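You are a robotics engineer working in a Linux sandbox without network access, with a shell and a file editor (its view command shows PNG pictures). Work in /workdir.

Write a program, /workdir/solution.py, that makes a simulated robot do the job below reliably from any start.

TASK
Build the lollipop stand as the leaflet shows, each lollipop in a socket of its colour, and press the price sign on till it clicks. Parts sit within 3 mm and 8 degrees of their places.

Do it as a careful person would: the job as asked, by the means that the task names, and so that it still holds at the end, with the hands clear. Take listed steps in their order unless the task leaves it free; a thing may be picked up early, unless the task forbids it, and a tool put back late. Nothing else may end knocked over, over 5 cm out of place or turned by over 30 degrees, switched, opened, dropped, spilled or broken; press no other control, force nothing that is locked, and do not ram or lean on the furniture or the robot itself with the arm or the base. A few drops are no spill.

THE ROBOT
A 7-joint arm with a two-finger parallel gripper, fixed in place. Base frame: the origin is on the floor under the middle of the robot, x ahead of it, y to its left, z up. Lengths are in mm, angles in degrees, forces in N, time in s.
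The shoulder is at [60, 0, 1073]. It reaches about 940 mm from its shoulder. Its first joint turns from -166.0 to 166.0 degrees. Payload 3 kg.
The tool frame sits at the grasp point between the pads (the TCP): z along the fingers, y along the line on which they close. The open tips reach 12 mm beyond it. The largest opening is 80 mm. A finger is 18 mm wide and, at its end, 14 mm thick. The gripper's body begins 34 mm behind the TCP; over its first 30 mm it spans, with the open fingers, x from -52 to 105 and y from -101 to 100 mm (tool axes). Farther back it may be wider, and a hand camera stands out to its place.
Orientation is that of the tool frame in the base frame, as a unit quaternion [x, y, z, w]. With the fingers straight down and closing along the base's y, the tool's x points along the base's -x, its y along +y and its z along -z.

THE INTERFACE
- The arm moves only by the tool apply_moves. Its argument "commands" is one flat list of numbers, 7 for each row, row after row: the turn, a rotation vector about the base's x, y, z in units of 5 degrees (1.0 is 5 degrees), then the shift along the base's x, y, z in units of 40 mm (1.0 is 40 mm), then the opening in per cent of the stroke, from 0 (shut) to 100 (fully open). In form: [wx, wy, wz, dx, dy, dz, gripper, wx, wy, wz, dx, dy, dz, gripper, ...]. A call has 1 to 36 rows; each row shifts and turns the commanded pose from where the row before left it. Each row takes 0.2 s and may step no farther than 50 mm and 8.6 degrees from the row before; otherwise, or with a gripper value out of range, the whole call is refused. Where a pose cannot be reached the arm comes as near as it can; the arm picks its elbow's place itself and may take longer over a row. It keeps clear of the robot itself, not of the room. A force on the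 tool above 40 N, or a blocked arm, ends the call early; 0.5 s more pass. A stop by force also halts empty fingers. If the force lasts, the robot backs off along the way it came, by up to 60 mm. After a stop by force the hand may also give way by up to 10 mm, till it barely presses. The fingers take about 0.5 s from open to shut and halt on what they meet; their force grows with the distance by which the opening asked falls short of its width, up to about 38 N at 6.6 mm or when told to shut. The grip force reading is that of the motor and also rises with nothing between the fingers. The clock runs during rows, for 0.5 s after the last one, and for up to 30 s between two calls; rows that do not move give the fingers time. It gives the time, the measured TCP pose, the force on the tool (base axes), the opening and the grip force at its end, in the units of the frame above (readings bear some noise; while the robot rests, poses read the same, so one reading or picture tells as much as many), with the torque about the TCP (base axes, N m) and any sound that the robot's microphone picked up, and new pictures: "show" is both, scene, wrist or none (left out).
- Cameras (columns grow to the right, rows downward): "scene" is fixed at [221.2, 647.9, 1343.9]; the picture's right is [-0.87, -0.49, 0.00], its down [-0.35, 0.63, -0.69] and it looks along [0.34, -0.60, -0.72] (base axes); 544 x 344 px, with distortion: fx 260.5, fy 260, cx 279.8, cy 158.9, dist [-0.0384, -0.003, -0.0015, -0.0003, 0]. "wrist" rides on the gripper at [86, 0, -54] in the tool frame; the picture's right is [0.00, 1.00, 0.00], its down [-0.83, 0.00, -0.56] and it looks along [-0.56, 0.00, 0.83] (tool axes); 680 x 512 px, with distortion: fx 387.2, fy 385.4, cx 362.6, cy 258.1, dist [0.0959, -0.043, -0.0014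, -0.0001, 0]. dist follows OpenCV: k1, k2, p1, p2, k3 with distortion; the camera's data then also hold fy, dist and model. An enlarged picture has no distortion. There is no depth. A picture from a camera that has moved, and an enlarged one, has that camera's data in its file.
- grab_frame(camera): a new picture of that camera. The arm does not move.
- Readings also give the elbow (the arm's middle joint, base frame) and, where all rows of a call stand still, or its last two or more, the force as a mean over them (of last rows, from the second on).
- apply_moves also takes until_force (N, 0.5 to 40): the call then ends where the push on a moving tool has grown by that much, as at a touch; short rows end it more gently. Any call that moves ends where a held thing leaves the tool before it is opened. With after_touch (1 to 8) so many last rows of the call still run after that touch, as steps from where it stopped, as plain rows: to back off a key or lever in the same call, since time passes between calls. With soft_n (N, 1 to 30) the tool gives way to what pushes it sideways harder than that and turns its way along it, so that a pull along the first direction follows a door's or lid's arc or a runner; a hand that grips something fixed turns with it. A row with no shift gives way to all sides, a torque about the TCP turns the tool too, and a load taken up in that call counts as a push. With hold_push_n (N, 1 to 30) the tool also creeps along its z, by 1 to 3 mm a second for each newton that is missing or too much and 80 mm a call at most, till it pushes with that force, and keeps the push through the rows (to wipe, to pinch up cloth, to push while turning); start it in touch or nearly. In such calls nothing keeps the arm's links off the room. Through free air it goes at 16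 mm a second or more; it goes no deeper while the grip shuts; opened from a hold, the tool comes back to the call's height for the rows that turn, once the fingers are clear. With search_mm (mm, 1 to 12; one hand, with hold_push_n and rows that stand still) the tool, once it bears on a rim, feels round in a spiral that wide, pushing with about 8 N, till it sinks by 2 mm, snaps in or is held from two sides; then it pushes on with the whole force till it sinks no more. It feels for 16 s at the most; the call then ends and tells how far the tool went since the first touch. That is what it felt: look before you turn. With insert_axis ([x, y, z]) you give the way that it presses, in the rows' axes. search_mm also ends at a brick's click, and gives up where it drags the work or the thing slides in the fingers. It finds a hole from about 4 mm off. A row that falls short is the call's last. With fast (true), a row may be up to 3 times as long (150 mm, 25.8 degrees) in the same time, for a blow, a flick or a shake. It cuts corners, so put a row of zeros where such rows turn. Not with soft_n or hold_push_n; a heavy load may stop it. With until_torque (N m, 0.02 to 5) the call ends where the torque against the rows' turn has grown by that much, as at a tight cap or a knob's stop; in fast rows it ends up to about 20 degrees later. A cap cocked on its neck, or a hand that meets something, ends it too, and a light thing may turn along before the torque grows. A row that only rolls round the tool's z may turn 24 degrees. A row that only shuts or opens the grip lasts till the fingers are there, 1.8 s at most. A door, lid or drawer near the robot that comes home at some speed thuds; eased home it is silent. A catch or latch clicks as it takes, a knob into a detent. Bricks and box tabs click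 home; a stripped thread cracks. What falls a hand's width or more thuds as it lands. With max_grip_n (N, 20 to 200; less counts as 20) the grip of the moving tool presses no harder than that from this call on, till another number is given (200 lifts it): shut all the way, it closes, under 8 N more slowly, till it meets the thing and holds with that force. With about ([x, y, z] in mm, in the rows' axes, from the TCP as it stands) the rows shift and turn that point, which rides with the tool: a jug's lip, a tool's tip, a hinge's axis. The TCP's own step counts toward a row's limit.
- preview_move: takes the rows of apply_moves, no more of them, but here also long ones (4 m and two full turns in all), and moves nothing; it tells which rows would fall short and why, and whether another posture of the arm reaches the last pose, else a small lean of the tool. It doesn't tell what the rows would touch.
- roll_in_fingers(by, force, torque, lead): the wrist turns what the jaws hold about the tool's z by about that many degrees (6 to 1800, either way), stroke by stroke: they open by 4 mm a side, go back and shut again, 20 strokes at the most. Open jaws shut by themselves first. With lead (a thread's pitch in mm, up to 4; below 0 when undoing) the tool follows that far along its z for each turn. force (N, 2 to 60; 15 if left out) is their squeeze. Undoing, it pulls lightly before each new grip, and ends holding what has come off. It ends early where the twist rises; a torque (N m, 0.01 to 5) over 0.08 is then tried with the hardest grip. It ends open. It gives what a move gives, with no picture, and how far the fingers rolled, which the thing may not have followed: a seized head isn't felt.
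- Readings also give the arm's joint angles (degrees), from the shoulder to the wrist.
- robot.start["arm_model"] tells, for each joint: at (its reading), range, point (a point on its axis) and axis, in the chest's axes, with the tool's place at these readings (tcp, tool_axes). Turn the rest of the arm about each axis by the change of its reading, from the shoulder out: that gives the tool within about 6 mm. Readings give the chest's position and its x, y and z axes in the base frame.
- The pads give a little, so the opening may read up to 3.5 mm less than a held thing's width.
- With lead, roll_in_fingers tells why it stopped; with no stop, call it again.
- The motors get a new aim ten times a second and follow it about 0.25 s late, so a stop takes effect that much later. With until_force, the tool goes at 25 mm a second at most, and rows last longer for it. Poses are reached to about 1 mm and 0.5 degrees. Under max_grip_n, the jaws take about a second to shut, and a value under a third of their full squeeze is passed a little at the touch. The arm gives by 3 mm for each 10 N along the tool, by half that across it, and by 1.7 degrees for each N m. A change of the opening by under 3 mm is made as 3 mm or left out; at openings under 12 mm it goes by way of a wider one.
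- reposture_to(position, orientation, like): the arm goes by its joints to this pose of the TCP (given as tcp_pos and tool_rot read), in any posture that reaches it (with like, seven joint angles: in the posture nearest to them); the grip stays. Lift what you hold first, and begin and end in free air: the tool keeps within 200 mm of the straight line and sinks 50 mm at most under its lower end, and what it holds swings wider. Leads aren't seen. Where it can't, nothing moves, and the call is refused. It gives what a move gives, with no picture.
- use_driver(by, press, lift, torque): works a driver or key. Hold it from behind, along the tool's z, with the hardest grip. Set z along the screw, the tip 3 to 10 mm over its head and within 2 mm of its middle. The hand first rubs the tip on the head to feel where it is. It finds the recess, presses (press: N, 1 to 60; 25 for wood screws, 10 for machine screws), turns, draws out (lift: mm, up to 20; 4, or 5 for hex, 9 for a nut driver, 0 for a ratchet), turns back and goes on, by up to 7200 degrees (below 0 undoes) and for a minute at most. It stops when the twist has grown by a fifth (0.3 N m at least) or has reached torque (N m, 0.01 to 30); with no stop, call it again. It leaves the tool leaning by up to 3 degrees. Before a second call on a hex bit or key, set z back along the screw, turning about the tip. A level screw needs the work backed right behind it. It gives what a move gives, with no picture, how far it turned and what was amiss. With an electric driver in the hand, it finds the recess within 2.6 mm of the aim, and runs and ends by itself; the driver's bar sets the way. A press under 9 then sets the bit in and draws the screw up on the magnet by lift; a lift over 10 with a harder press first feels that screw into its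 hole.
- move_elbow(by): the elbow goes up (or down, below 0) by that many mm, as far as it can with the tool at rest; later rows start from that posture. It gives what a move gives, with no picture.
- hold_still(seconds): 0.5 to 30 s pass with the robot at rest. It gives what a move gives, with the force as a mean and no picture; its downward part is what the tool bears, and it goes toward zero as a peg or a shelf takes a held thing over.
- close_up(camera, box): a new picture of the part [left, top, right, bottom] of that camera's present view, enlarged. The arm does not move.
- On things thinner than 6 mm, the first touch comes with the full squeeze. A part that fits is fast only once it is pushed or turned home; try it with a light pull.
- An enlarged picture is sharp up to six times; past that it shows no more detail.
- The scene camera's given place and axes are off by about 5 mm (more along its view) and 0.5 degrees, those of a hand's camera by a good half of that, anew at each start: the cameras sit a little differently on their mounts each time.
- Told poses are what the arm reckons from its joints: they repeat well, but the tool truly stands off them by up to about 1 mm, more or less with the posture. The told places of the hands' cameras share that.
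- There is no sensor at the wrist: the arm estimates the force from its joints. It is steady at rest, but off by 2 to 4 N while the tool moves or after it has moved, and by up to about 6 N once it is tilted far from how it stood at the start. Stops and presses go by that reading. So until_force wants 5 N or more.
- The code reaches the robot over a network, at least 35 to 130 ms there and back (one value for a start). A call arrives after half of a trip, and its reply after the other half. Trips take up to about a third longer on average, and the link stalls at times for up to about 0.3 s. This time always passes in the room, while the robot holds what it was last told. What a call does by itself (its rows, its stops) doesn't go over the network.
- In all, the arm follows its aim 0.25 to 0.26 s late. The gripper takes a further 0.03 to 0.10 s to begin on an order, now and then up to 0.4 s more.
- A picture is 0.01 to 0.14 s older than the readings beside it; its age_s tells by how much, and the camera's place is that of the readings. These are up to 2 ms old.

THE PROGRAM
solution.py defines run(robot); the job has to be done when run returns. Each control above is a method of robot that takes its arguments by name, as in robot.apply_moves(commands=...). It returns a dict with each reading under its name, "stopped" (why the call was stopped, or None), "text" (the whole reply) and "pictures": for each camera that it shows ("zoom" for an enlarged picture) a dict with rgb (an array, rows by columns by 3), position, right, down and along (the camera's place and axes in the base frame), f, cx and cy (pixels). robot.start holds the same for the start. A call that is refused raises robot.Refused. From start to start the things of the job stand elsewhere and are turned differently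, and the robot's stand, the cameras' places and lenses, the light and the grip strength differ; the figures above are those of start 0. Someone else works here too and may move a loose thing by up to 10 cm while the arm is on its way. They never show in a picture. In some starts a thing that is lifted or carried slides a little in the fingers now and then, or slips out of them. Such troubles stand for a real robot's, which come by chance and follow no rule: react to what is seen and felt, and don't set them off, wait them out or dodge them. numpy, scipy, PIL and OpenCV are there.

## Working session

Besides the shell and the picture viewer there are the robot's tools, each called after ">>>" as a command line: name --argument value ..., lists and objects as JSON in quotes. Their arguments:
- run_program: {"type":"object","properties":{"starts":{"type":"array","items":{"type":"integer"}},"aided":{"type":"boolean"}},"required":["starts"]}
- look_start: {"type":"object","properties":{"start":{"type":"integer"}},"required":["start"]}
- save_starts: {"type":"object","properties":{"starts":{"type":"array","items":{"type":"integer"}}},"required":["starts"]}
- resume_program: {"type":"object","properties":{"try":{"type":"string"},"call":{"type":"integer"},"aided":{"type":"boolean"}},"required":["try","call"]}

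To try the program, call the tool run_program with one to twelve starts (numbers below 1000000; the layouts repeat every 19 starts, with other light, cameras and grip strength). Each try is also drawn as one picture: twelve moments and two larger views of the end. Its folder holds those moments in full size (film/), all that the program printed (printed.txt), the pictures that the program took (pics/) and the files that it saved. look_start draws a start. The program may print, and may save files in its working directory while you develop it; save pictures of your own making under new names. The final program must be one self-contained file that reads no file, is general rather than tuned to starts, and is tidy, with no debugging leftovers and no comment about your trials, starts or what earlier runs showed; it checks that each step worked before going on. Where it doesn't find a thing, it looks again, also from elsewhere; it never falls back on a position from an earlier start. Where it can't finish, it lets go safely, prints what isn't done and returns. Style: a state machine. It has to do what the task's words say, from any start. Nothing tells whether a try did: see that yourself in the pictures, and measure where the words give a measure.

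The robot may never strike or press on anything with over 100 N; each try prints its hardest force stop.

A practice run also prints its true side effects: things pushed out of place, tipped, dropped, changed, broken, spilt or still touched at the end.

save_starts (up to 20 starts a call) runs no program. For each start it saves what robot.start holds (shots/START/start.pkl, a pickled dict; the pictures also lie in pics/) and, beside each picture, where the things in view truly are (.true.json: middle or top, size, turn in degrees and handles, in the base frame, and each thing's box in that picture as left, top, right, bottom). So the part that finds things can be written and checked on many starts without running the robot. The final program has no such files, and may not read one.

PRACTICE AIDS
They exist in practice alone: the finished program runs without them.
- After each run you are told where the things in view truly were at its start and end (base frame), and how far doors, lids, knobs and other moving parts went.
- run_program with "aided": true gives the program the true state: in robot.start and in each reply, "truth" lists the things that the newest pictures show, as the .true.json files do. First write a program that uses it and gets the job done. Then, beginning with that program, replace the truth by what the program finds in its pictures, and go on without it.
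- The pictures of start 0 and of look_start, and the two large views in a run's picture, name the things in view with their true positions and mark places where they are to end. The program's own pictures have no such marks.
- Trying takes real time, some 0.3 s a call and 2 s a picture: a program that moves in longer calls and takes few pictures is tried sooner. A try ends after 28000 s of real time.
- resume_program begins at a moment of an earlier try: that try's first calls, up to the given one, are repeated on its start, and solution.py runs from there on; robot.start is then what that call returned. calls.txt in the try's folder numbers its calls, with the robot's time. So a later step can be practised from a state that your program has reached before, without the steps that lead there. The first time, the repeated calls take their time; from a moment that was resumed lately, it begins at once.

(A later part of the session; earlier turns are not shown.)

```bash
cd /workdir && cat src/50_plan.py src/55_arm.py
```

```text
# ---------------------------------------------------------------------------- planning

TRAVEL = 330.0  # Height of the TCP above the table on its way from place to place.
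SIGHT = 25.0  # Gaps wider than this all count alike.
HAND_HALF_WIDTH, HAND_SETBACK = 103.0, 33.6  # Of the hand's body, from the TCP.
BACK_OFF = 45.0  # The hand's way back along its fingers, where it can't rise at once.
EASY = 11.0  # A move that costs more is cramped or stretched.
# Balls that enclose the forearm: along it from the wrist, along the wrist's axis, and radius.
FOREARM = np.array([(0, 0, 58), (0, 35, 58), (0, 70, 58), (-60, 0, 38), (-60, 80, 42), (-110, 0, 35),
                    (-110, 70, 42), (-160, 0, 48), (-160, 50, 48), (-210, 0, 64), (-270, 0, 66)])


@lru_cache(maxsize=64)
def gripper(opening):
    """The whole hand with its camera and the arm's last link, in the tool frame."""
    finger = [box((-9, 9), (0, 14.3), (-7, 12)),
              np.vstack([box((-9, 9), (7, 14.3), (-7,)), box((-10.5, 10.5), (18, 34), (-36,))])]
    profiles = [((97, -50), (109, -69), (88, -84), (75, -63)),  # The camera and its bracket.
                ((29, -88), (29, -102), (78, -68), (86, -82))]
    pieces = [(corners + [0, opening / 2, 0]) * [1, side, 1] for corners in finger for side in (1, -1)]
    pieces += [np.array([(x, y, z) for x, z in profile for y in (-17, 17)]) for profile in profiles]
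    across = (-HAND_HALF_WIDTH, HAND_HALF_WIDTH)
    pieces += [box((-21, 21), across, (-60, -HAND_SETBACK)), box((-29, 29), across, (-110, -60)),
               box((-52, -21), (-17, 17), (-83, -47)), box((-42, 42), (-90, 0), (-150, -113)),
               lathe([(46, -110), (46, -260)], 12)]
    return Shape([(corners, BULK) for corners in pieces])


class Kinematics:
    """The arm's model. All methods take and give batches."""

    def __init__(self, start):
        model, chest = start["arm_model"], np.array(start["chest position"])
        self.rest = np.array(model["at"])
        self.limits = np.array(model["range"]).T
        self.points = np.array(model["point"]) + chest
        self.axes = unit(np.array(model["axis"]))
        self.tool = frame(np.array(model["tool_axes"]).T, model["tcp"] + chest)

    def forward(self, joints):
        """The tool's poses, and the points and axes of the joints."""
        links = np.tile(np.eye(4), (len(joints), 1, 1))
        points, axes = [], []
        for point, axis, angles in zip(self.points, self.axes, (joints - self.rest).T):
            points.append(links[:, :3] @ np.append(point, 1))
            axes.append(links[:, :3, :3] @ axis)
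            turns = Rotation.from_rotvec(np.outer(angles, axis), degrees=True).as_matrix()
            links[:, :3, :3] = links[:, :3, :3] @ turns
            links[:, :3, 3] = points[-1] - links[:, :3, :3] @ point
        return links @ self.tool, np.stack(points, 1), np.stack(axes, 1)

    def bodies(self, joints):
        """The tool's poses, each with the middles of the FOREARM's balls."""
        tools, points, axes = self.forward(joints)
        return list(zip(tools, points[:, 4:5] + FOREARM[:, :2] @ axes[:, 4:6]))

    def inverse(self, poses):
        """Joint angles with the elbow up, and the strain of each posture: infinite if the
        pose is out of reach."""
        joints = np.tile([0.0, 20, 0, 110, 0, 55, 0], (len(poses), 1))
        joints[:, 0] = bearing(poses[:, :3, 3])
        joints[:, 6] = wrap(joints[:, 0] - heading(poses[:, :3, 1]) + 135) - 45
        for _ in range(40):
            tools, points, axes = self.forward(joints)
            turns = Rotation.from_matrix(poses[:, :3, :3] @ tools[:, :3, :3].transpose(0, 2, 1))
            errors = np.hstack([(poses - tools)[:, :3, 3] / 200, turns.as_rotvec()])
            slopes = np.concatenate([np.cross(axes, tools[:, None, :3, 3] - points) / 200, axes], 2)
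            slopes[:, 2] = 0
            damped = slopes.transpose(0, 2, 1) @ slopes + 0.003 * np.eye(6)
            steps = (slopes @ np.linalg.solve(damped, errors[..., None]))[..., 0]
            joints += np.degrees(steps) / np.maximum(1, np.abs(steps).max(1, keepdims=True) / 0.3)
            joints = np.clip(joints, self.limits[0] + 8, self.limits[1] - 8)
        elbow, twist_of_forearm, wrist, roll = joints.T[3:]
        strain = (np.maximum(70 - elbow, 0) / 10 + np.maximum(20 - wrist, 0) / 15
                  + np.abs(twist_of_forearm) / 100 + np.abs(roll + 30) / 200)
        return joints, np.where((norm(errors, axis=1) < 0.004) & (elbow > 38), strain, np.inf)


class Room:
    """What the arm keeps clear of: the table, the obstacles, and the space under them, so
    that the hand can rise straight up from any pose that is clear."""

    def __init__(self, scene, *apart):
        self.table = scene.table
        points = scene.obstacles(*apart)
        points = points[np.argsort(-points[:, 2])]
        tops = points[np.unique(points[:, :2] // 4, axis=0, return_index=True)[1]]
        columns = tops[:, None] - np.arange(0, 450, 8)[:, None] * UP
        self.points = columns[columns[..., 2] > self.table]
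        self.tree = cKDTree(self.points)

    def gap(self, shape, pose):
        """A shape's distance from the obstacles."""
        gaps = [SIGHT]
        for planes, middle, radius in shape.hulls:
            near = self.tree.query_ball_point(apply(pose, middle), radius + SIGHT)
            if near:
                local = apply(inv(pose), self.points[near])
                gaps.append((local @ planes[:, :3].T + planes[:, 3]).max(1).min())
        return min(gaps)

    def arm_gap(self, tool, balls, opening):
        """The distance of the hand and the forearm from obstacles and table. The table's
        height is known so well that a gap to it counts double."""
        shape = gripper(round(opening))
        to_balls = np.minimum(self.tree.query(balls)[0], balls[:, 2] - self.table) - FOREARM[:, 2]
        to_table = apply(tool, shape.cloud)[:, 2].min() - self.table
        return min(self.gap(shape, tool), to_balls.min(), 2 * to_table)


def perch(pose, table):
    """The pose straight above another from which the arm travels."""
    return shift(z=max(table + TRAVEL - pose[2, 3], 0)) @ pose


def suits(tool):
    """Whether the fingers close on a fairly level line and don't point upwards."""
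    return abs(tool[2, 1]) < 0.24 and tool[2, 2] < -0.12


def between(start, end, count):
    """Evenly spaced poses on the straight way from one pose to another."""
    spin = rotation_between(start, end)
    return [frame(twist(np.r_[0, 0, 0, share * spin])[:3, :3] @ start[:3, :3],
                  (start + share * (end - start))[:3, 3]) for share in np.linspace(0, 1, count)]


def thinned(points, merit, spacing):
    """The points by falling merit, without those that lie near a better one."""
    kept = []
    for point in points[np.argsort(-merit)]:
        if not kept or norm(kept - point, axis=1).min() > spacing:
            kept.append(point)
    return kept


# A thing's way to a place, which is a slot of the stand or, with no slot, on the table.
Move = namedtuple("Move", "cost thing grasp place slot", defaults=(None,) * 4)
NO_MOVE = Move(np.inf)


def cheapest(moves):
    return min(moves, key=lambda move: move.cost, default=NO_MOVE)


class Planner:
    """Chooses moves, viewpoints and routes that the arm reaches with room to spare."""

    def __init__(self, kinematics, scene):
        self.kinematics, self.scene = kinematics, scene
        self.tried = []  # Tool poses at which taking or placing didn't work.

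    def costs(self, poses, room, opening):
        """What it costs to come straight down to each pose; infinite if it can't be done."""
        poses = np.array(poses)
        _, firsts, copies = np.unique(poses.round(1) + 0.0, True, True, axis=0)
        poses = poses[firsts]
        joints, strain = self.kinematics.inverse(poses)
        above, strain_above = self.kinematics.inverse(np.array([perch(p, room.table) for p in poses]))
        costs = np.where(np.abs(joints - above).max(1) < 75, strain + strain_above / 2, np.inf)
        bodies = self.kinematics.bodies(joints)
        for i in np.flatnonzero(np.isfinite(costs)):
            gap = room.arm_gap(*bodies[i], opening)
            costs[i] += 40 / gap - 40 / SIGHT if gap > 3 else np.inf
        for pose in self.tried:
            apart = (poses - pose)[:, :3] / (0.6, 0.6, 0.6, 25)
            costs += 2 * (norm(apart, axis=(1, 2)) < 1)
        return costs[copies.ravel()]

    def placing_costs(self, moves, room):
        """The costs of the moves' ends, with more where the camera can't see a stick go in."""
        kind = moves[0].thing.kind
        tools = np.array([move.place @ move.grasp for move in moves])
        costs = self.costs(tools, room, kind.opening)
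        if kind.flavour:
            tips = [apply(move.place, -STICK * UP) for move in moves]
            sights = np.linspace((tools @ NOMINAL_MOUNT)[:, :3, 3], tips, 14)[:-3] + 26 * UP
            costs += 4 * (room.tree.query(sights)[0].min(0) < 9)
        return costs

    def transfer(self, thing, tiers, places, extras=0):
        """The cheapest way to take a thing to one of the places, which may cost extra."""
        room, opening = Room(self.scene, thing), thing.kind.opening
        extras = np.broadcast_to(extras, len(places))
        best = NO_MOVE
        for rank, tier in enumerate(tiers):
            grasps = [grasp for grasp in tier if suits(thing.pose @ grasp)]
            if grasps and best.cost > 2 * rank + 3 + extras.min():
                picks = self.costs([thing.pose @ grasp for grasp in grasps], room, opening)
                moves = [Move(2 * rank + pick + extra, thing, grasp, place)
                         for pick, grasp in zip(picks, grasps) if pick < np.inf
                         for place, extra in zip(places, extras) if suits(place @ grasp)]
                if moves:
                    puts = self.placing_costs(moves, room)
                    rated = [move._replace(cost=move.cost + put) for move, put in zip(moves, puts)]
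                    best = cheapest([best] + rated)
        return best

    def places(self, slot):
        """The poses in which a part can be let go in a slot."""
        return [shift(z=slot.slide) @ self.scene.seat(slot) @ spin for spin in slot.kind.turns]

    def mounting(self, slot):
        """The cheapest way to fill a slot; of like parts, the nearest that is easy to take."""
        best = NO_MOVE
        loose = self.scene.loose(slot.kind)
        for thing in sorted(loose, key=lambda thing: (lean(thing.pose) > 20, span(thing.middle))):
            if best.cost > 4:
                best = cheapest([best, self.transfer(thing, slot.kind.grasps, self.places(slot))])
        return best._replace(slot=slot)

    def placing(self, move, grip):
        """The cheapest way to end a move with the thing sitting in the hand as it does."""
        places = self.places(move.slot) if move.slot else [move.place]
        moves = [move._replace(grasp=inv(grip), place=place) for place in places]
        costs = self.placing_costs(moves, Room(self.scene, move.thing))
        return moves[costs.argmin()]._replace(cost=costs.min())

    def lowest(self, goal, most, held):
        """The least height above a pose, up to `most`, to which the hand can come down."""
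        room, shape = Room(self.scene, held), gripper(held.kind.opening)
        return next((h + 1 for h in range(most, -1, -1) if room.gap(shape, shift(z=h) @ goal) < 2.5), 0)

    def berths(self, thing, kind, resting):
        """Places on the table from which a thing is easy to mount in its turn, and the costs of
        taking it there. `resting` is how it is to lie, about the origin."""
        scene, trial = self.scene, self.scene.twin()
        del trial.things[scene.things.index(thing)]
        room, later = Room(trial), Room(trial.foresee(kind))
        spots = scene.grid(0.7 * kind.shape.radius)
        merit = (2 * np.minimum(trial.gaps(spots) - kind.shape.radius, 25)
                 + np.minimum(later.tree.query(spots + 60 * UP)[0], 130)
                 - np.abs(span(spots) - 580) / 4)
        places = [shift(*spot) @ turn("z", yaw) @ resting
                  for spot in thinned(spots, merit, 30)[:16] for yaw in range(0, 360, 30)]
        places = [place for place in places if scene.inset(apply(place, kind.shape.cloud)).min() > -5
                  and min(room.gap(kind.shape, place), later.gap(kind.shape, place)) > 10]
        tiers = ([grasp for grasp in tier if suits(resting @ grasp)] for tier in kind.grasps)
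        for grasps in filter(None, tiers) if places and thing.moves < 3 else []:
            tools = [place @ grasp for place in places for grasp in grasps]
            picks = self.costs(tools, later, kind.opening).reshape(len(places), -1).min(1)
            good = [i for i in np.argsort(picks)[:40] if picks[i] < 6]
            if good:
                return [places[i] for i in good], picks[good]
        return [], []

    def parking(self, thing):
        """A move that lays a thing where it is easy to take."""
        resting = shift(*-thing.middle[:2], -thing.cloud[:, 2].min()) @ thing.pose
        places, extras = self.berths(thing, thing.kind, resting)
        return self.transfer(thing, thing.kind.lifts, places, extras) if places else NO_MOVE

    def righting(self, wheel):
        """A move that stands an overturned wheel on its rim, right side up and as low as the
        hand's body allows, so that it sinks flat when it is let go."""
        kind, room, best = wheel.kind, Room(self.scene, wheel), NO_MOVE
        places, extras = self.berths(wheel, kind.righted, np.eye(4))
        for grasp in kind.lifts[0] if places else []:
            pick = self.costs([wheel.pose @ grasp], room, kind.opening)[0]
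            if pick < best.cost:
                hang = kind.hang(grasp)
                rim = hang[:3, 3] * (1, 1, 0)
                slope = 4 + np.degrees(np.arctan2(HAND_HALF_WIDTH, 2 * norm(rim) + HAND_SETBACK))
                tipped = twist(np.r_[-rim, slope * unit(np.cross(rim, UP))]) @ shift(*rim)
                ends = [places @ tipped @ hang @ shift(z=z) for z in (0, -BACK_OFF)]
                costs = pick + extras + sum(self.costs(end, room, kind.opening) for end in ends)
                move = Move(costs.min(), wheel, grasp, places[costs.argmin()] @ tipped)
                best = cheapest([best, move])
        return best

    def shifting(self, places):
        """A move of the stand, just above the table, to the first place that can be reached."""
        foot = self.scene.one(FOOT)
        if foot.moves >= 5 or any(t.slot and t.slot.host is SMALL_WHEEL for t in self.scene.things):
            return NO_MOVE
        room = Room(self.scene, foot)
        for place, grasps in itertools.product(places, FOOT.lifts):
            way = between(foot.pose, place, 5)
            costs = self.costs([pose @ grasp for grasp in grasps for pose in way], room, FOOT.opening)
            costs = costs.reshape(len(grasps), -1).max(1)
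            if costs.min() < 7:
                return Move(costs.min(), foot, grasps[costs.argmin()], place)
        return NO_MOVE

    def sites(self):
        """Poses near the stand to which it could go straight, best first: with room for
        its wheel and with the far sockets in reach."""
        stand = self.scene.stand()
        pose = self.scene.one(FOOT).pose
        spots = np.vstack([pose[:3, 3], self.scene.grid(55)])
        spots = spots[norm(spots - spots[0], axis=1) < 130]
        gaps = self.scene.gaps(np.linspace(spots[0], spots, 8), *stand)
        flaws = (np.maximum(span(spots) - 675, 0) + 8 * np.maximum(94 - gaps[-1], 0)
                 + np.maximum(120 - gaps[-1], 0) / 2 + norm(spots - spots[0], axis=1) / 8)
        free = gaps.min(0) > min(gaps[0, 0] - 2, 90)
        return [shift(*spot - spots[0]) @ pose for spot in thinned(spots[free], -flaws[free], 22)]

    def better_site(self):
        """A move of the stand, if its wheel lacks room or it can come much nearer."""
        foot, site = self.scene.one(FOOT), self.sites()[0]
        room = Room(self.scene, self.scene.one(LARGE_WHEEL), foot)
        cramped = room.gap(LARGE_WHEEL.shape, foot.pose @ shift(z=LARGE_SEAT)) < 3
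        far = span(foot.middle) > max(698, span(site[:3, 3]) + 25)
        return self.shifting([site] if cramped or far else [])

    def making_way(self, thing):
        """A move of the stand that lets the hand get at a thing."""
        def frees(site):
            trial = self.scene.twin()
            trial.move(trial.one(FOOT), site)
            room = Room(trial, trial.things[self.scene.things.index(thing)])
            return self.costs(picks, room, thing.kind.opening).min() < 7

        picks = [thing.pose @ grasp for tier in thing.kind.lifts for grasp in tier]
        picks = [pick for pick in picks if suits(pick) or thing.kind.righted]
        if not picks or frees(self.scene.one(FOOT).pose):
            return NO_MOVE
        return self.shifting(itertools.islice(filter(frees, self.sites()[:30]), 2))

    def better_turn(self, slots):
        """A turn of the stand that brings the farthest of the slots nearer."""
        def farthest(angle):
            return span(apply(pose @ turn("z", angle) @ inv(pose), seats)).max()

        pose = self.scene.one(FOOT).pose
        seats = [self.scene.seat(slot)[:3, 3] for slot in slots]
        angles = sorted(range(-150, 151, 30), key=lambda angle: farthest(angle) + abs(angle) / 3)
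        return self.shifting([pose @ turn("z", a) for a in angles if farthest(a) < farthest(0) - 20])

    def preparations(self):
        """Moves that put things right, or make room before any lollipops stand in the way."""
        scene = self.scene
        for thing in scene.things:
            if thing.kind.righted:
                yield self.righting(thing)
                yield self.making_way(thing)
        if len(scene.stand()) <= 2:
            yield self.better_site()
        if len(scene.stand()) == 2:
            for thing in scene.loose(SPACER) + scene.loose(SMALL_WHEEL) + scene.loose(SIGN):
                future = scene.foresee(thing.kind)
                if Planner(self.kinematics, future).mounting(future.open_slots()[0]).cost > EASY:
                    yield self.parking(thing)
                    yield self.making_way(thing)

    def options(self):
        """The moves that lead on, best first. Far sockets are filled before near ones."""
        yield from self.preparations()
        slots = sorted(self.scene.open_slots(), key=lambda slot: -span(self.scene.seat(slot)[:3, 3]))
        awkward = []
        for slot in slots:
            move = self.mounting(slot)
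            if move.cost < EASY:
                yield move
            awkward.append(move)
        for thing in dict.fromkeys(t for slot in slots for t in self.scene.loose(slot.kind)):
            if slots[0].host is FOOT or lean(thing.pose) > 20:
                yield self.parking(thing)
                yield self.making_way(thing)
        yield self.better_turn(slots)
        yield from awkward

    def next_move(self):
        return next((move for move in self.options() if move.cost < np.inf), None)

    def viewpoint(self, point, aside=0):
        """A pose at travelling height from which the camera looks down at a point, with the
        hand turned aside from the arm's line by about that angle; None if there is none."""
        poses, extras = [], []
        for swing, tilt in itertools.product((0, -25, 25, -50, 50), (-10, 0, 10, 20, 30)):
            camera = hand(bearing(point) + aside + swing, tilt) @ NOMINAL_MOUNT
            ray = camera[:3, :3] @ [0, -0.2, 1]
            drop = self.scene.table + TRAVEL + camera[2, 3] - point[2]
            poses.append(shift(*point + ray * drop / ray[2]) @ frame(camera[:3, :3], 0) @ inv(NOMINAL_MOUNT))
            extras.append(abs(swing) / 25 + abs(tilt) / 15)
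        costs = self.costs(poses, Room(self.scene), 80) + extras
        return poses[costs.argmin()] if costs.min() < np.inf else None

    def route(self, joints, goal, opening, held, grip):
        """The poses by which the arm, going by its joints, gets to a goal with the most room.
        `grip` is the held thing's pose in the tool frame."""
        def drawn_in(pose, rise):
            inward = level(bearing(pose[:3, 3])) * min(560 - span(pose[:3, 3]), 0)
            return shift(*inward + rise * UP) @ pose

        def width(stops):
            postures, strain = self.kinematics.inverse(np.array(stops))
            way = np.linspace(np.vstack([joints, postures[:-1]]), postures, 12)[1:-1].reshape(-1, 7)
            bodies = self.kinematics.bodies(way)
            gaps = [room.arm_gap(tool, balls, opening) for tool, balls in bodies]
            gaps += [room.gap(held.kind.shape, tool @ grip) for tool, _ in bodies if held]
            return min(gaps) if np.isfinite(strain).all() else -np.inf

        room = Room(self.scene, held)
        start = self.kinematics.forward(joints[None])[0][0]
        routes = [[goal]] + [[drawn_in(end, rise) for end in ends] + [goal] for rise in (40, 110)
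                             for ends in ([start], [goal], [start, goal])]
        return next((stops for stops in routes if width(stops) > 18), None) or max(routes, key=width)


# ---------------------------------------------------------------------------- the arm

class Setback(Exception):
    """A step didn't work. The job goes on from a new look and a new plan."""


class Impasse(Exception):
    """The job can't be finished."""


class Arm:
    """The robot's controls, in poses and mm, and what its hand holds."""

    def __init__(self, robot):
        self.robot = robot
        self.kinematics = Kinematics(robot.start)
        self.mount = NOMINAL_MOUNT  # The camera's pose in the tool frame.
        self.opening = 80.0
        self.held, self.grip = None, None  # A thing, and its pose in the tool frame.
        self.clicks = 0
        self.note(robot.start, None)

    def note(self, reply, aim):
        self.pose = frame(Rotation.from_quat(reply["tool_rot"]).as_matrix(), reply["tcp_pos"])
        self.joints = np.array(reply["joint angles"])
        self.width = reply["gripper_width"]
        self.stopped = reply["stopped"]
        self.clicks += "snap" in (reply.get("heard") or "")
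        give = 0.6 * norm(reply["ft_force"])
        arrived = aim is not None and not self.stopped and distance(aim, self.pose) < 4 + give
        self.aim = aim if arrived else self.pose
        if self.held:
            self.held.pose = self.pose @ self.grip
        if self.has_lost_hold():
            raise Setback(f"the {self.held.kind.name} slipped out of the fingers")
        return arrived

    def has_lost_hold(self):
        return self.held is not None and self.width < self.held.kind.widths[0]

    def follow(self, poses, **options):
        """Goes through poses, one row each; tells whether the tool reached the last."""
        rows = [(*rotation_between(a, b) / 5, *(b - a)[:3, 3] / 40, self.opening / 0.8)
                for a, b in zip([self.aim] + poses, poses)]
        return self.note(self.robot.apply_moves(commands=np.ravel(rows).tolist(), **options), poses[-1])

    def move(self, goal, step=40, **options):
        """Goes straight to a pose; in short steps if the arm balks near the robot's body."""
        for length in (step, 3):
            rows = max(distance(self.aim, goal) / length, norm(rotation_between(self.aim, goal)) / 5)
            if self.follow(between(self.aim, goal, min(int(rows), 35) + 2)[1:], **options):
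                return
            if "body" not in (self.stopped or ""):
                break
        raise Setback(f"the hand fell short of its aim ({self.stopped})")

    def lower(self, goal, heights, force):
        """Comes down through heights above a pose till it meets something; gives its height then."""
        self.follow([shift(z=height) @ goal for height in heights], until_force=force)
        return (self.pose - goal)[2, 3]

    def jump(self, goal):
        """Goes to a pose by the joints; in two legs if the arm finds no way in one."""
        joints = self.kinematics.inverse(goal[None])[0]
        try:
            self.reposture(goal, joints[0])
        except self.robot.Refused:
            halfway = self.kinematics.forward((self.joints + joints) / 2)[0][0]
            halfway[2, 3] = max(self.pose[2, 3], goal[2, 3]) + 20
            self.reposture(halfway, (self.joints + joints[0]) / 2)
            self.reposture(goal, joints[0])

    def reposture(self, goal, joints):
        orientation = Rotation.from_matrix(goal[:3, :3]).as_quat()
        reply = self.robot.reposture_to(position=goal[:3, 3].tolist(),
                                        orientation=orientation.tolist(), like=joints.tolist())
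        if not self.note(reply, goal):
            raise Setback(f"the arm fell short of its aim ({self.stopped})")

    def open(self, opening):
        self.held, self.opening = None, opening
        self.follow([self.aim] * 2)

    def take(self, thing):
        self.open(0)
        if not thing.kind.widths[0] < self.width < thing.kind.widths[1]:
            raise Setback(f"the fingers missed the {thing.kind.name}")
        self.held, self.grip = thing, inv(thing.kind.hang(inv(thing.pose) @ self.pose))

    def look(self, box=None):
        """A view from the wrist, enlarged if a box of pixels is given."""
        if box is None:
            picture = self.robot.grab_frame(camera="wrist")["pictures"]["wrist"]
        else:
            picture = self.robot.close_up(camera="wrist", box=[int(b) for b in box])["pictures"]["zoom"]
        self.pose = camera_pose(picture) @ inv(NOMINAL_MOUNT)
        if self.held:
            self.held.pose = self.pose @ self.grip
        return View(picture, self.pose @ self.mount, [(fingers(round(self.width)), self.pose)])
```

```bash
cd /workdir && cat src/60_job.py
```

```text
# ---------------------------------------------------------------------------- the job

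State = Enum("State", "CALIBRATE SURVEY STUDY SEARCH CHOOSE PICK CARRY PLACE CHECK PRESS "
                      "INSPECT RECOVER GIVE_UP DONE")
FINGER_BOXES = [(130, 340, 345, 512), (380, 340, 595, 512)]
SHOULDER_HEIGHT = 1073.0
FOOT_LIFT = 12.0  # The arm sags by about a third of this under the foot.
MOST_SETBACKS = 30
# Offsets of the tries to put a part in: towards the camera, and across. Seen from above, the
# pole tends to be nearer than it looks, and a hub forgives that error less than the opposite.
NUDGES = [(0, 0), (1.3, 0), (-1.3, 0), (0, 1.5), (0, -1.5), (2.3, 0)]
POLE_BIAS = 0.8


def lookout(direction, reach, height, tilt, facing=None):
    """A pose for looking round, high above the table."""
    place = SHOULDER + reach * level(direction) + (SHOULDER_HEIGHT + height) * UP
    return shift(*place) @ hand(direction if facing is None else facing, tilt)


class Job:
    """The state machine: each state is the method of its name and returns the next state."""

    def __init__(self, robot):
        self.arm = Arm(robot)
        self.scene = Scene()
        self.planner = Planner(self.arm.kinematics, self.scene)
        self.refusal = robot.Refused
        self.move = None
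        self.origin = None  # Where the held thing was taken from,
        self.taken_at = None  # and where the tool was then.
        self.setbacks = 0
        self.snags = 0  # Setbacks since the held thing was taken.
        self.misses = 0  # Tries to put a part in since one last went in.
        self.pressed = False

    def run(self):
        state = State.CALIBRATE
        while state is not State.DONE:
            try:
                state = getattr(self, state.name.lower())()
            except (Setback, self.refusal) as setback:
                print(f"Setback in {state.name}: {setback}")
                self.setbacks += 1
                state = State.DONE if state is State.GIVE_UP else State.RECOVER
            except Impasse as impasse:
                print(f"Can't go on: {impasse}")
                state = State.GIVE_UP
        self.report()

    # ------------------------------------------------------------------------ states

    def calibrate(self):
        """Finds how the camera sits on the hand from how it sees the fingers."""
        arm = self.arm
        forward = 15 * (self.setbacks % 4)
        arm.move(shift(forward, 0, max(SHOULDER_HEIGHT + 80 - arm.pose[2, 3], 0)) @ arm.pose)
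        fits = []
        for direction in (40, 10, 70, 25, 55):
            arm.jump(lookout(direction, 500, 90, -25))
            views = [arm.look(box) for box in FINGER_BOXES]
            for view in views:
                view.pose, view.blockers = NOMINAL_MOUNT, []
            for offset in [(0, 0, 0), *itertools.product((-2, 2), (-3, 3), (-4, 4))]:
                guess = NOMINAL_MOUNT @ shift(*offset) @ inv(NOMINAL_MOUNT)
                fits.append(align(fingers(arm.width), guess, views, (2.5, 2.5, 4, 0.25, 0.25, 0.25),
                                  pivot=NOMINAL_MOUNT))
            if best_of(fits).score > 0.68:
                break
        if best_of(fits).score > 0.45:
            arm.mount = inv(best_of(fits).pose) @ NOMINAL_MOUNT
        return State.SURVEY

    def survey(self):
        """Looks over the whole table, and at the leaflet that stands behind the foot."""
        scene, views = self.scene, []
        for directions in ((105, 75, 45, 15, -15), (-40, -70, -100), (0, 30, 60, 90)):
            views += [self.look_from(lookout(direction, 430, 137, -7)) for direction in directions]
            scene.measure_table(views)
            if scene.table and scene.find(FOOT, views):
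                break
        else:
            raise Impasse("the foot is nowhere to be seen")
        for kind in scene.missing():
            scene.find(kind, views)
        pairs = list(zip(views, views[1:]))
        for swing in (0, 20, -20):
            facing = bearing(scene.one(FOOT).middle) + swing
            pairs.append([self.look_from(lookout(facing + side, 450, 137, 18, facing)) for side in (-13, 13)])
            if scene.find_clutter(pairs):
                break
        scene.mark_ground()
        return State.STUDY

    def study(self):
        """Looks at the stand from two sides, for its exact place and the turn of its pole."""
        scene, arm = self.scene, self.arm
        anchor, views = scene.anchor(), []
        for aside in (-40, 40, 0, -75, 75):
            view = self.look_from(self.viewpoint(anchor.middle, aside))
            if not scene.refit(anchor, [view], flat(5, 4)) and not scene.find_again(anchor, [view]):
                continue
            views.append(view)
            if anchor.kind is FOOT:
                views.append(arm.look(view.box_round(apply(anchor.pose, (0, 0, POLE_TOP - 8)), 4)))
            if len(views) > 2 * (anchor.kind is FOOT) and scene.settle_stand(views):
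                return State.CARRY if arm.held else State.CHOOSE
        raise Setback("the stand can't be made out")

    def search(self):
        """Looks for what is missing: first where it was last, then all over the table."""
        scene = self.scene
        start = scene.one(FOOT).pose[:3, 3] if scene.last_loss is None else scene.last_loss
        corners = thinned(scene.grid(40), -norm(scene.grid(40) - start, axis=1), 190)
        stations = [(start, (-45, 45)), (start, (-90, 0, 90))] + [(c, (-45, 45)) for c in corners]
        for point, asides in stations:
            poses = [self.planner.viewpoint(point, aside) for aside in asides]
            views = [self.look_from(pose) for pose in poses if pose is not None]
            for kind in scene.missing():
                scene.find_lost(kind, views)
            for view in views:
                scene.refresh(view)
            if not scene.needs_search():
                return State.CHOOSE
        raise Impasse("not found: " + ", ".join(kind.name for kind in scene.missing()))

    def choose(self):
        scene = self.scene
        if scene.stand_in_doubt:
            return State.STUDY
        if scene.needs_search():
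            return State.SEARCH
        if not scene.open_slots():
            return State.INSPECT if self.pressed else State.PRESS
        self.move = self.planner.next_move()
        if not self.move:
            raise Impasse(f"no room or reach for the {scene.open_slots()[0].kind.name}")
        return State.PICK

    def pick(self):
        scene, arm = self.scene, self.arm
        thing, grasp = self.move.thing, self.move.grasp
        if not scene.refresh(self.look_down(thing.middle, perch(thing.pose @ grasp, scene.table))):
            return State.CHOOSE
        goal = thing.pose @ grasp
        self.planner.tried.append(goal)
        self.travel(perch(goal, scene.table))
        arm.opening = thing.kind.opening
        arm.move(shift(z=max(50, scene.table + 115 - goal[2, 3])) @ goal)
        view = arm.look()
        if not scene.refresh(view) or not scene.refit(thing, [view], flat(1.5, 2), thing.kind.shape):
            raise Setback(f"the {thing.kind.name} or a neighbour isn't where it was")
        goal = thing.pose @ grasp
        arm.move(shift(z=(arm.aim - goal)[2, 3]) @ goal)
        arm.move(goal, step=5, until_force=7)
        arm.take(thing)
        self.origin, self.taken_at, self.snags = thing.pose, goal, 0
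        arm.move(shift(z=FOOT_LIFT if thing.kind is FOOT else 30) @ arm.aim, step=10)
        if thing.kind is not FOOT:
            arm.move(perch(arm.aim, scene.table))
        self.planner.tried.pop()
        return State.CARRY

    def carry(self):
        """Takes the held thing to above its place, and makes sure that all is as it was there."""
        scene, arm, move = self.scene, self.arm, self.move
        if move.thing.kind is FOOT:
            arm.move(shift(z=FOOT_LIFT) @ move.place @ inv(arm.grip), step=8, until_force=12)
            return State.PLACE
        move = self.move = self.planner.placing(move, arm.grip)
        if move.cost == np.inf:
            raise Setback(f"the place for the {move.thing.kind.name} is out of reach")
        view, grip = self.look_from(perch(move.place @ move.grasp, scene.table)), arm.grip
        self.refit_grip(view)
        scene.refresh(view, arm.held)
        if scene.stand_in_doubt:
            return State.STUDY
        return State.PLACE if close(grip, arm.grip, 6, 7) else State.CARRY

    def place(self):
        arm, move = self.arm, self.move
        self.planner.tried.append(move.place @ inv(arm.grip))
        if move.slot:
            self.insert(move.slot)
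            move.thing.askew = False
        else:
            self.put_down(move.place)
        self.planner.tried.pop()
        if move.slot and move.slot.host is not BLOCK:
            move.thing.slot = move.slot
        else:
            move.thing.moves += 1
        if move.thing.kind.righted:
            self.scene.lose(move.thing)
        self.let_go()
        return State.CHECK

    def check(self):
        """Looks whether the thing is where it was put."""
        thing = self.move.thing
        view = self.look_down(thing.middle, self.arm.aim)
        self.scene.refresh(view)
        if thing.slot and not self.scene.seated(thing, [view]):
            self.confirm(thing)
        return State.CHOOSE

    def press(self):
        """Presses on the sign's top edge with shut fingers, ever harder, till it clicks."""
        scene, arm, sign = self.scene, self.arm, self.scene.one(SIGN)
        pushes = [sign.pose @ shift(z=SIGN_HEIGHT) @ push @ shift(z=-12) for push in top_grasps(0, (0, 10), 90)]
        costs = self.planner.costs([shift(z=15) @ push for push in pushes], Room(scene), 0)
        push = pushes[np.argmin(costs + [0.5, 0, 0.5, 0, 3, 2, 3, 2])]
        self.travel(perch(push, scene.table))
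        arm.open(0)
        arm.move(shift(z=15) @ push, step=10, until_force=7)
        for force in (10, 15, 20, 26, 33):
            start = (arm.aim - push)[2, 3]
            arm.lower(push, np.linspace(start, -22, 34)[1:], force)
            if arm.clicks:
                break
        arm.move(perch(push, scene.table))
        if not arm.clicks:
            raise Setback("the sign didn't click")
        self.pressed = True
        return State.INSPECT

    def inspect(self):
        """Looks at the finished stand from several sides till every part was seen in its place."""
        scene = self.scene
        self.arm.open(80)
        unseen = [thing for thing in scene.things if thing.slot and thing.kind is not SPACER]
        for aside in (-45, 45, 0, -90, 90):
            view = self.look_from(self.viewpoint(scene.one(SPACER).middle, aside))
            scene.refresh(view)
            unseen = [thing for thing in unseen if not scene.seated(thing, [view])]
            if not unseen:
                return State.DONE
        for thing in unseen:
            self.confirm(thing)
        return State.DONE

    def recover(self):
        """Takes the hand up for a new try. A thing that keeps balking is put back first."""
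        scene, arm = self.scene, self.arm
        if self.setbacks > MOST_SETBACKS:
            raise Impasse("too many setbacks")
        if scene.ground is None:
            return State.CALIBRATE
        if arm.has_lost_hold():
            self.write_off(arm.held)
            arm.held = None
        self.snags += 1
        if not arm.held:
            arm.open(max(arm.opening, min(arm.width + 12, 80)))
        elif arm.held.kind is FOOT or self.snags > 4:
            self.set_down()
        elif self.snags > 1 and arm.held.kind.flavour and self.snags < 4:
            self.move = Move(0, arm.held, slot=scene.free_hole(arm.held))
        elif self.snags > 1:
            self.move = Move(0, arm.held, place=self.origin)
        arm.move(perch(arm.aim, scene.table))
        return State.CARRY if arm.held else State.CHOOSE

    def give_up(self):
        if self.arm.held and not self.arm.has_lost_hold():
            self.set_down()
        return State.DONE

    # ------------------------------------------------------------------------ skills

    def travel(self, goal):
        """Goes to a pose high above the table, unless the hand is about there."""
        arm = self.arm
        if close(arm.aim, goal, 6, 4):
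            return
        known = self.scene.ground is not None
        for stop in self.planner.route(arm.joints, goal, 80, arm.held, arm.grip) if known else [goal]:
            arm.jump(stop)

    def viewpoint(self, point, aside=0):
        pose = self.planner.viewpoint(point, aside)
        if pose is None:
            raise Setback("there is no pose to look from")
        return pose

    def look_from(self, pose):
        self.travel(pose)
        return self.arm.look()

    def look_down(self, point, pose):
        """A view of a point: from the given pose if it shows from there."""
        x, y, z = apply(inv(pose @ self.arm.mount), point)
        return self.look_from(pose if abs(x) < 0.6 * z and -0.5 * z < y < 0.3 * z else self.viewpoint(point))

    def refit_grip(self, view):
        """Measures how the held thing sits in the fingers, in which it may have slid or swung."""
        def fit_from(swing, spread):
            guess = arm.pose @ turn("y", swing) @ arm.grip
            return align(thing.kind.shape, guess, [view], spread, pivot=arm.pose)

        arm, thing = self.arm, self.arm.held
        fit = fit_from(0, (1, 0.4, 1, 1.5, 2, 1))
        swings = (0,) if fit.score > SURE else range(-30, 31, 6)
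        rival = best_of(fit_from(swing, (4, 1, 4, 5, 6, 4)) for swing in swings)
        fit = fit if fit.score > 0.9 * rival.score else rival
        if fit.score < THERE:
            raise Setback(f"the {thing.kind.name} can't be made out in the fingers")
        thing.pose, arm.grip = fit.pose, inv(arm.pose) @ fit.pose

    def refit_tip(self, view):
        """Measures how a held lollipop leans, from its stick's end in front of the socket."""
        arm, thing = self.arm, self.arm.held
        close = arm.look(view.box_round(apply(thing.pose, -STICK * UP), 5))
        hinge = thing.pose[:3, :3].T @ arm.pose[:3, 1]
        guesses = [thing.pose @ twist(np.r_[0, 0, 0, angle * hinge]) for angle in range(-8, 9, 2)]
        fit = best_of(align(TIP, guess, [close], (0.01, 0.01, 0.01, 1.2, 1.2, 0.01)) for guess in guesses)
        if fit.score > 0.5:
            thing.pose, arm.grip = fit.pose, inv(arm.pose) @ fit.pose

    def line_up(self, slot, spin):
        """Holds the part over its slot and measures both; gives the tool's pose at the seat."""
        scene, arm = self.scene, self.arm
        host = scene.one(slot.host)
        goal = scene.seat(slot) @ spin @ inv(arm.grip)
        for _ in range(3):
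            sight = (goal @ arm.mount)[:3, 3] - apply(goal @ arm.grip, -STICK * UP)
            hover = shift(*4.5 * unit(sight * (1, 1, 0)) + 6 * UP) if slot.kind.flavour else shift(z=50)
            arm.move(shift(z=slot.depth) @ hover @ goal)
            view = arm.look()
            self.refit_grip(view)
            if slot.kind.flavour:
                self.refit_tip(view)
            if not (scene.refit(host, [view], (0.7, 0.7, 0.3, 0.03, 0.03, 0.7), host.kind.shape)
                    or any(scene.seated(t, [view], FOUND) for t in scene.things if t.slot)):
                scene.stand_in_doubt = True
                raise Setback(f"the {host.kind.name} isn't where it was")
            goal, before = scene.seat(slot) @ spin @ inv(arm.grip), goal
            if close(goal, before, 3, 3):
                break
        return goal

    def insert(self, slot):
        """Puts the held part into its slot; where it meets the rim, it is lined up anew."""
        scene, arm = self.scene, self.arm
        spin = frame(scene.seat(slot)[:3, :3].T @ self.move.place[:3, :3], 0)
        for _ in range(3):
            goal = self.line_up(slot, spin)
            back, across = NUDGES[self.misses % len(NUDGES)]
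            axes = turn("z", heading((goal @ arm.mount - scene.seat(slot))[:, 3]))
            goal = shift(*apply(axes, (back + POLE_BIAS * (slot.host is FOOT), across, 0))) @ goal
            self.misses += 1
            end = self.planner.lowest(goal, slot.slide, arm.held) if slot.slide else -3
            entry = max(slot.depth - 9, end)
            arm.move(shift(z=slot.depth + 5) @ goal)
            if arm.lower(goal, np.linspace(slot.depth + 3, entry, 7), 7) > entry + 3:
                continue
            if slot.kind in (LARGE_WHEEL, SMALL_WHEEL):
                goal = self.level_wheel(slot)
            if self.sink(slot, goal, end):
                arm.held.pose, self.misses = scene.seat(slot) @ spin, 0
                return
        raise Setback(f"the {slot.kind.name} doesn't go in")

    def level_wheel(self, slot):
        """Gives the tool's pose at the seat for a wheel that is just on the pole. It takes a
        look to tell that it is: on the pole's top, it swings up in the fingers almost unfelt."""
        arm = self.arm
        self.refit_grip(arm.look())
        if lean(arm.held.pose) > 2:
            raise Setback(f"the {slot.kind.name} has tipped on the pole's top")
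        drop = (arm.held.pose - self.scene.seat(slot))[2, 3]
        return shift(z=-drop) @ upright(arm.held.pose) @ inv(arm.grip)

    def sink(self, slot, goal, end):
        """Lowers the part the rest of the way, yielding sideways where it binds; tells whether
        it can be let go. One that is far down the pole is never pulled back up."""
        arm = self.arm
        heights = np.r_[np.arange(slot.depth - 12, end + 7, -10), end + 4, end + 2, end]
        height = (arm.aim - goal)[2, 3]
        for force in (7, 7, 9, 9):
            if height < max(end + 4, 3):
                return True
            height = arm.lower(goal, heights[heights < height], force)
            goal = shift(z=-height) @ arm.pose
        return height < max(end + 4, 3, slot.depth - 25)

    def put_down(self, place):
        """Lowers the held thing till it rests at a place."""
        arm = self.arm
        goal = place @ inv(arm.grip)
        arm.move(shift(z=min(30, (arm.aim - goal)[2, 3])) @ goal)
        height = arm.lower(goal, np.arange((arm.aim - goal)[2, 3] - 1, -5, -1.5), 6)
        if height > 6:
            raise Setback(f"something is in the way of the {arm.held.kind.name}")
        arm.held.pose = self.origin
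        self.scene.move(arm.held, place)

    def set_down(self):
        """Lowers the held thing till it touches, where it came from, and lets go."""
        arm, thing = self.arm, self.arm.held
        if thing.kind is not FOOT:
            arm.move(perch(arm.aim, self.scene.table))
            self.travel(perch(self.taken_at, self.scene.table))
        arm.lower(arm.aim, np.linspace(0, self.scene.table - thing.cloud[:, 2].min() - 5, 36), 6)
        self.let_go()
        self.write_off(thing)

    def write_off(self, thing):
        """Notes that a thing has left the hand without being put in a known place."""
        if thing.kind is FOOT:
            pose, thing.pose = thing.pose, self.origin
            self.scene.move(thing, shift(z=self.scene.table - pose[2, 3]) @ upright(pose))
            self.scene.stand_in_doubt = True
        else:
            self.scene.lose(thing)

    def confirm(self, thing):
        """Looks from several sides till a part is seen in its slot."""
        for aside in (-50, 50, 0):
            view = self.look_from(self.viewpoint(thing.middle, aside))
            self.scene.refresh(view)
            if self.scene.seated(thing, [view]):
                return
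        self.scene.lose(thing)
        raise Setback(f"the {thing.kind.name} isn't in its place")

    def let_go(self):
        arm, thing = self.arm, self.arm.held
        arm.open(thing.kind.opening)
        if thing.kind.righted or thing.kind is SIGN and thing.slot:
            arm.move(arm.aim @ shift(z=-BACK_OFF), step=12)
        arm.move(shift(z=25) @ arm.aim, step=12)
        arm.move(perch(arm.aim, self.scene.table))

    def report(self):
        filled = [thing.slot for thing in self.scene.things]
        slots = [slot for step in LEAFLET for slot in step if slot not in filled]
        undone = [f"mount a {slot.kind.name}" for slot in slots]
        undone += [] if self.pressed else ["press the sign on"]
        print("Not done: " + ", ".join(undone) if undone else "The stand is built; its sign clicked.")


def run(robot):
    Job(robot).run()
```

```bash
cd /workdir && cp -r src src_v6 && awk 'length > 100 {print FILENAME":"FNR": "length}' src/*.py | wc -l; awk 'length > 100 {print FILENAME":"FNR": "length}' src/*.py | tr '\n' ' '; python3 -m pyflakes --version; python3 -m pylint --version; python3 -m black --version; cat ed.py debug.py fault.py lg.py
```

```text
33
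src/30_vision.py:160: 101 src/40_kinds.py:63: 103 src/40_kinds.py:122: 103 src/45_scene.py:51: 102 src/45_scene.py:135: 102 src/45_scene.py:164: 102 src/45_scene.py:280: 101 src/45_scene.py:292: 103 src/45_scene.py:295: 115 src/45_scene.py:311: 111 src/45_scene.py:315: 111 src/50_plan.py:11: 101 src/50_plan.py:22: 103 src/50_plan.py:161: 102 src/50_plan.py:224: 104 src/50_plan.py:238: 101 src/50_plan.py:281: 102 src/50_plan.py:330: 101 src/50_plan.py:351: 101 src/50_plan.py:376: 109 src/50_plan.py:400: 101 src/55_arm.py:47: 104 src/55_arm.py:52: 101 src/55_arm.py:60: 101 src/55_arm.py:97: 104 src/60_job.py:91: 110 src/60_job.py:153: 101 src/60_job.py:212: 112 src/60_job.py:279: 102 src/60_job.py:295: 109 src/60_job.py:318: 106 src/60_job.py:329: 104 src/60_job.py:442: 102 def sub(f,a,b):
    f='/workdir/src/'+[x for x in __import__('os').listdir('/workdir/src') if x.startswith(str(f))][0]
    s=open(f).read(); assert s.count(a)==1,(f,s.count(a),a); open(f,'w').write(s.replace(a,b))
def between(f,a,b,new):
    f='/workdir/src/'+[x for x in __import__('os').listdir('/workdir/src') if x.startswith(str(f))][0]
    s=open(f).read(); assert s.count(a)==1,(f,s.count(a),a); i=s.index(a); j=s.index(b,i) if b else len(s); open(f,'w').write(s[:i]+new+s[j:])


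# ======================= dev only
import pickle, time, sys, traceback
LOG = open('log.txt', 'w')
def say(*a):
    print(*a, file=LOG, flush=True)
def six(T): return np.r_[T[:3, 3], Rotation.from_matrix(T[:3, :3]).as_rotvec(degrees=True)]
def f1(v): return ' '.join('%.1f' % x for x in np.ravel(v))
class Rec:
    def __init__(s, robot):
        s.r = robot; s.start = robot.start; s.Refused = robot.Refused; s.n = 0; s.f = open('calls.pk', 'wb'); s.dump('start', {}, robot.start)
    def dump(s, name, kw, o):
        o = dict(o); o['pictures'] = {k: dict(p, rgb=cv2.imencode('.png', np.uint8(p['rgb']))[1]) for k, p in (o.get('pictures') or {}).items()}
        pickle.dump((name, kw, o), s.f); s.f.flush()
    def __getattr__(s, name):
        def call(**kw):
            s.n += 1
            try: o = getattr(s.r, name)(**kw)
            except s.Refused as e:
                say(s.n, name, 'REFUSED', e); s.dump(name, kw, {'refused': str(e)}); raise
            s.dump(name, kw, o)
            if 'tcp_pos' in o:
                say(' #%d' % s.n, name[:5], len(kw.get('commands', [])) // 7, 't=%.1f' % o['t'], f1(o['tcp_pos']), 'F', f1(o['ft_force']), 'w', o['gripper_width'], 'q', ' '.join('%.0f' % x for x in o['joint angles']), o['stopped'] or '', o.get('heard') or '')
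            else: say(' #%d' % s.n, name)
            return o
        return call
def trace(cls, name, fmt):
    f = getattr(cls, name)
    def g(self, *a, **k):
        pre = fmt(self, a, None, True); r = f(self, *a, **k); m = fmt(self, a, r, pre)
        if m: say(m)
        return r
    setattr(cls, name, g)
def _state(name):
    f = getattr(Job, name)
    def g(self):
        say('==', name.upper(), 'cpu %.0f' % time.process_time(), (self.move.thing.kind.name, 'cost %.1f' % self.move.cost, 'slot' if self.move.slot else 'table') if name == 'pick' else '')
        try: return f(self)
        except Exception as e:
            say('!!', type(e).__name__, e); raise
    setattr(Job, name, g)
for _s in State:
    if _s is not State.DONE: _state(_s.name.lower())
_align = align
TIPS = []
def align(shape, guess, views, spread, blockers=(), pivot=None):
    fit = _align(shape, guess, views, spread, blockers, pivot); fr = sys._getframe(1); who = fr.f_code.co_name
    if who == 'fit': who = fr.f_back.f_code.co_name
    if who == 'fit_from': who = 'refit_grip'
    if who == '<genexpr>' and fr.f_back.f_back.f_code.co_name == 'refit_tip':
        TIPS.append(fit)
        if len(TIPS) == 9:
            th = fr.f_back.f_back.f_locals['thing']; tool = JOB.arm.pose; b = best_of(TIPS)
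            say('    tip s%.2f n%d' % (b.score, b.seen), 'off', f1(tool[:3, :3].T @ (apply(b.pose, -STICK * UP) - apply(th.pose, -STICK * UP))) if b.seen else '', 'in hand', f1(apply(inv(tool) @ b.pose, -STICK * UP)) if b.seen else '', '|', ' '.join('%.0f' % (100 * f.score) for f in TIPS)); TIPS.clear()
    if who in ('refit', 'refresh', 'seated', 'refit_grip', 'settle_stand'):
        th = fr.f_locals.get('thing'); nm = th.kind.name if th else ''
        if fit.pose is None: say('   ', who, nm, 'unseen') if who != 'refresh' else 0
        elif who != 'refresh' or fit.score < 0.55 or distance(guess, fit.pose) > 2.5 or th.slot or th.kind is FOOT:
            P = shift(*guess[:3, 3]) if pivot is None else pivot
            say('   ', who, nm, 's%.2f n%d' % (fit.score, fit.seen), 'at', f1(fit.pose[:3, 3]), 'd', f1(six(inv(P) @ fit.pose @ inv(guess) @ P)))
    return fit
def run(robot):
    t0 = time.time(); job = Job(Rec(robot) if type(robot).__name__ != 'Replay' else robot); globals()['JOB'] = job
    try: job.run()
    except Exception:
        say(traceback.format_exc()); print(traceback.format_exc()[-600:])
    print('setbacks', job.setbacks, 'real %.0f cpu %.0f' % (time.time() - t0, time.process_time()))


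# ======================= dev only: drops things on purpose
ODDS = {'lollipop': 0, 'spacer': 0.4, 'large wheel': 0, 'small wheel': 0.6, 'price sign': 0.5, 'foot': 0}
SALT, MOST_DROPS, STOP_AFTER = 0, 0, 'small wheel'
_getattr = Rec.__getattr__
class Enough(BaseException): pass
def _faulty(s, name):
    f = _getattr(s, name)
    def call(**kw):
        arm = JOB.arm; d = s.__dict__
        if 'rng' not in d: d['rng'] = np.random.default_rng(int(abs(s.start['tcp_pos'][0]) * 10) + SALT); d['lift'] = None; d['drops'] = 0
        if STOP_AFTER and any(t.slot and t.kind.name == STOP_AFTER for t in JOB.scene.things) and name == 'grab_frame': f(**kw); raise Enough()
        if not arm.held: d['lift'] = None
        elif name in ('apply_moves', 'reposture_to'):
            nm = 'lollipop' if arm.held.kind.flavour else arm.held.kind.name
            if d['lift'] is None:
                d['lift'] = int(d['rng'].choice([1, 2, 3], p=[0.35, 0.5, 0.15])) if d['rng'].random() < ODDS.get(nm, 0) and d['drops'] < MOST_DROPS else -1
            d['lift'] -= 1
            if d['lift'] == -1:
                share = d['rng'].uniform(0.15, 1); g = (arm.width + 4) / 0.8
                if name == 'apply_moves':
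                    rows = np.reshape(kw['commands'], (-1, 7)).copy(); k = int(np.ceil(share * len(rows))); rows = rows[:k]; rows[-2:, 6] = g
                else:
                    goal = frame(Rotation.from_quat(kw['orientation']).as_matrix(), kw['position']); n = int(max(distance(arm.pose, goal) / 30, norm(rotation_between(arm.pose, goal)) / 7)) + 2
                    P = between(arm.pose, goal, n); rows = np.array([(*rotation_between(a, b) / 5, *(b - a)[:3, 3] / 40, 0) for a, b in zip(P, P[1:])]); rows = rows[:min(33, int(np.ceil(share * len(rows))))]; rows[-2:, 6] = g
                s.r.apply_moves(commands=np.ravel(rows).tolist() + [0, 0, 0, 0, 0, 0, g] * 2)
                o = dict(s.r.apply_moves(commands=[0, 0, 0, 0, 0, 0, 0] * 3), stopped='the held thing left the tool')
                d['drops'] += 1; s.n += 1; say('!! DROP', nm, f1(o['tcp_pos'])); print('DROP', nm, 'from %.0f' % (o['tcp_pos'][2] - 740), 'at', s.n)
                s.dump(name, kw, o)
                return o
        return f(**kw)
    return call
Rec.__getattr__ = _faulty
_run = run
def run(robot):
    try: _run(robot)
    except Enough: print('enough')
"""summary of a run's log: notable events only"""
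import sys, glob, re
for run in sys.argv[1:]:
  for d in sorted(glob.glob('/workdir/runs/*%s' % run))[-1:]:
    print('#####', d); last = ''; state = ''; lowers = 0; n = 0; what = ''
    for l in open(d + '/log.txt'):
        l = l.rstrip()
        if l.startswith(' #'):
            last = l.split()[0]
            m = re.search(r'(thud|knock|crack|scrap|clatter|rattle|short|blocked|above 40|left the|leaves)', l)
            if m: print(state, what, l[:230])
            if state == 'PLACE' and 'stopped in row' in l: lowers += 1
        elif l.startswith('=='):
            if state == 'PLACE' and lowers > 1: print(last, 'PLACE', what, 'stops', lowers)
            state = l.split()[1]; lowers = 0
            if state == 'PICK':
                what = l[l.index('('):]
                if 'table' in what or float(re.search(r'cost ([\d.]+)', what)[1]) > 9: print(last, what)
            if state in ('SEARCH', 'GIVE_UP') or state == 'STUDY' and int(last[1:]) > 30: print(last, state)
        elif l.startswith('!!'):
            n += 1
            if n < 7: print(last, state, what, l)
        elif ' d ' in l:
            v = list(map(float, l.split(' d ')[1].split())); s = float(re.search(r' s(\d\.\d+)', l)[1])
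            big = max(map(abs, v[:3])) > (5 if 'seated' in l or 'grip' in l else 4) 
            if state != "SEARCH" and (big and s > 0.5 or s < 0.42 and "grip" not in l): print(last, state, l)
        elif 'Traceback' in l or 'Error' in l: print(l)
python3.13: No module named pyflakes
python3.13: No module named pylint
python3.13: No module named black
```

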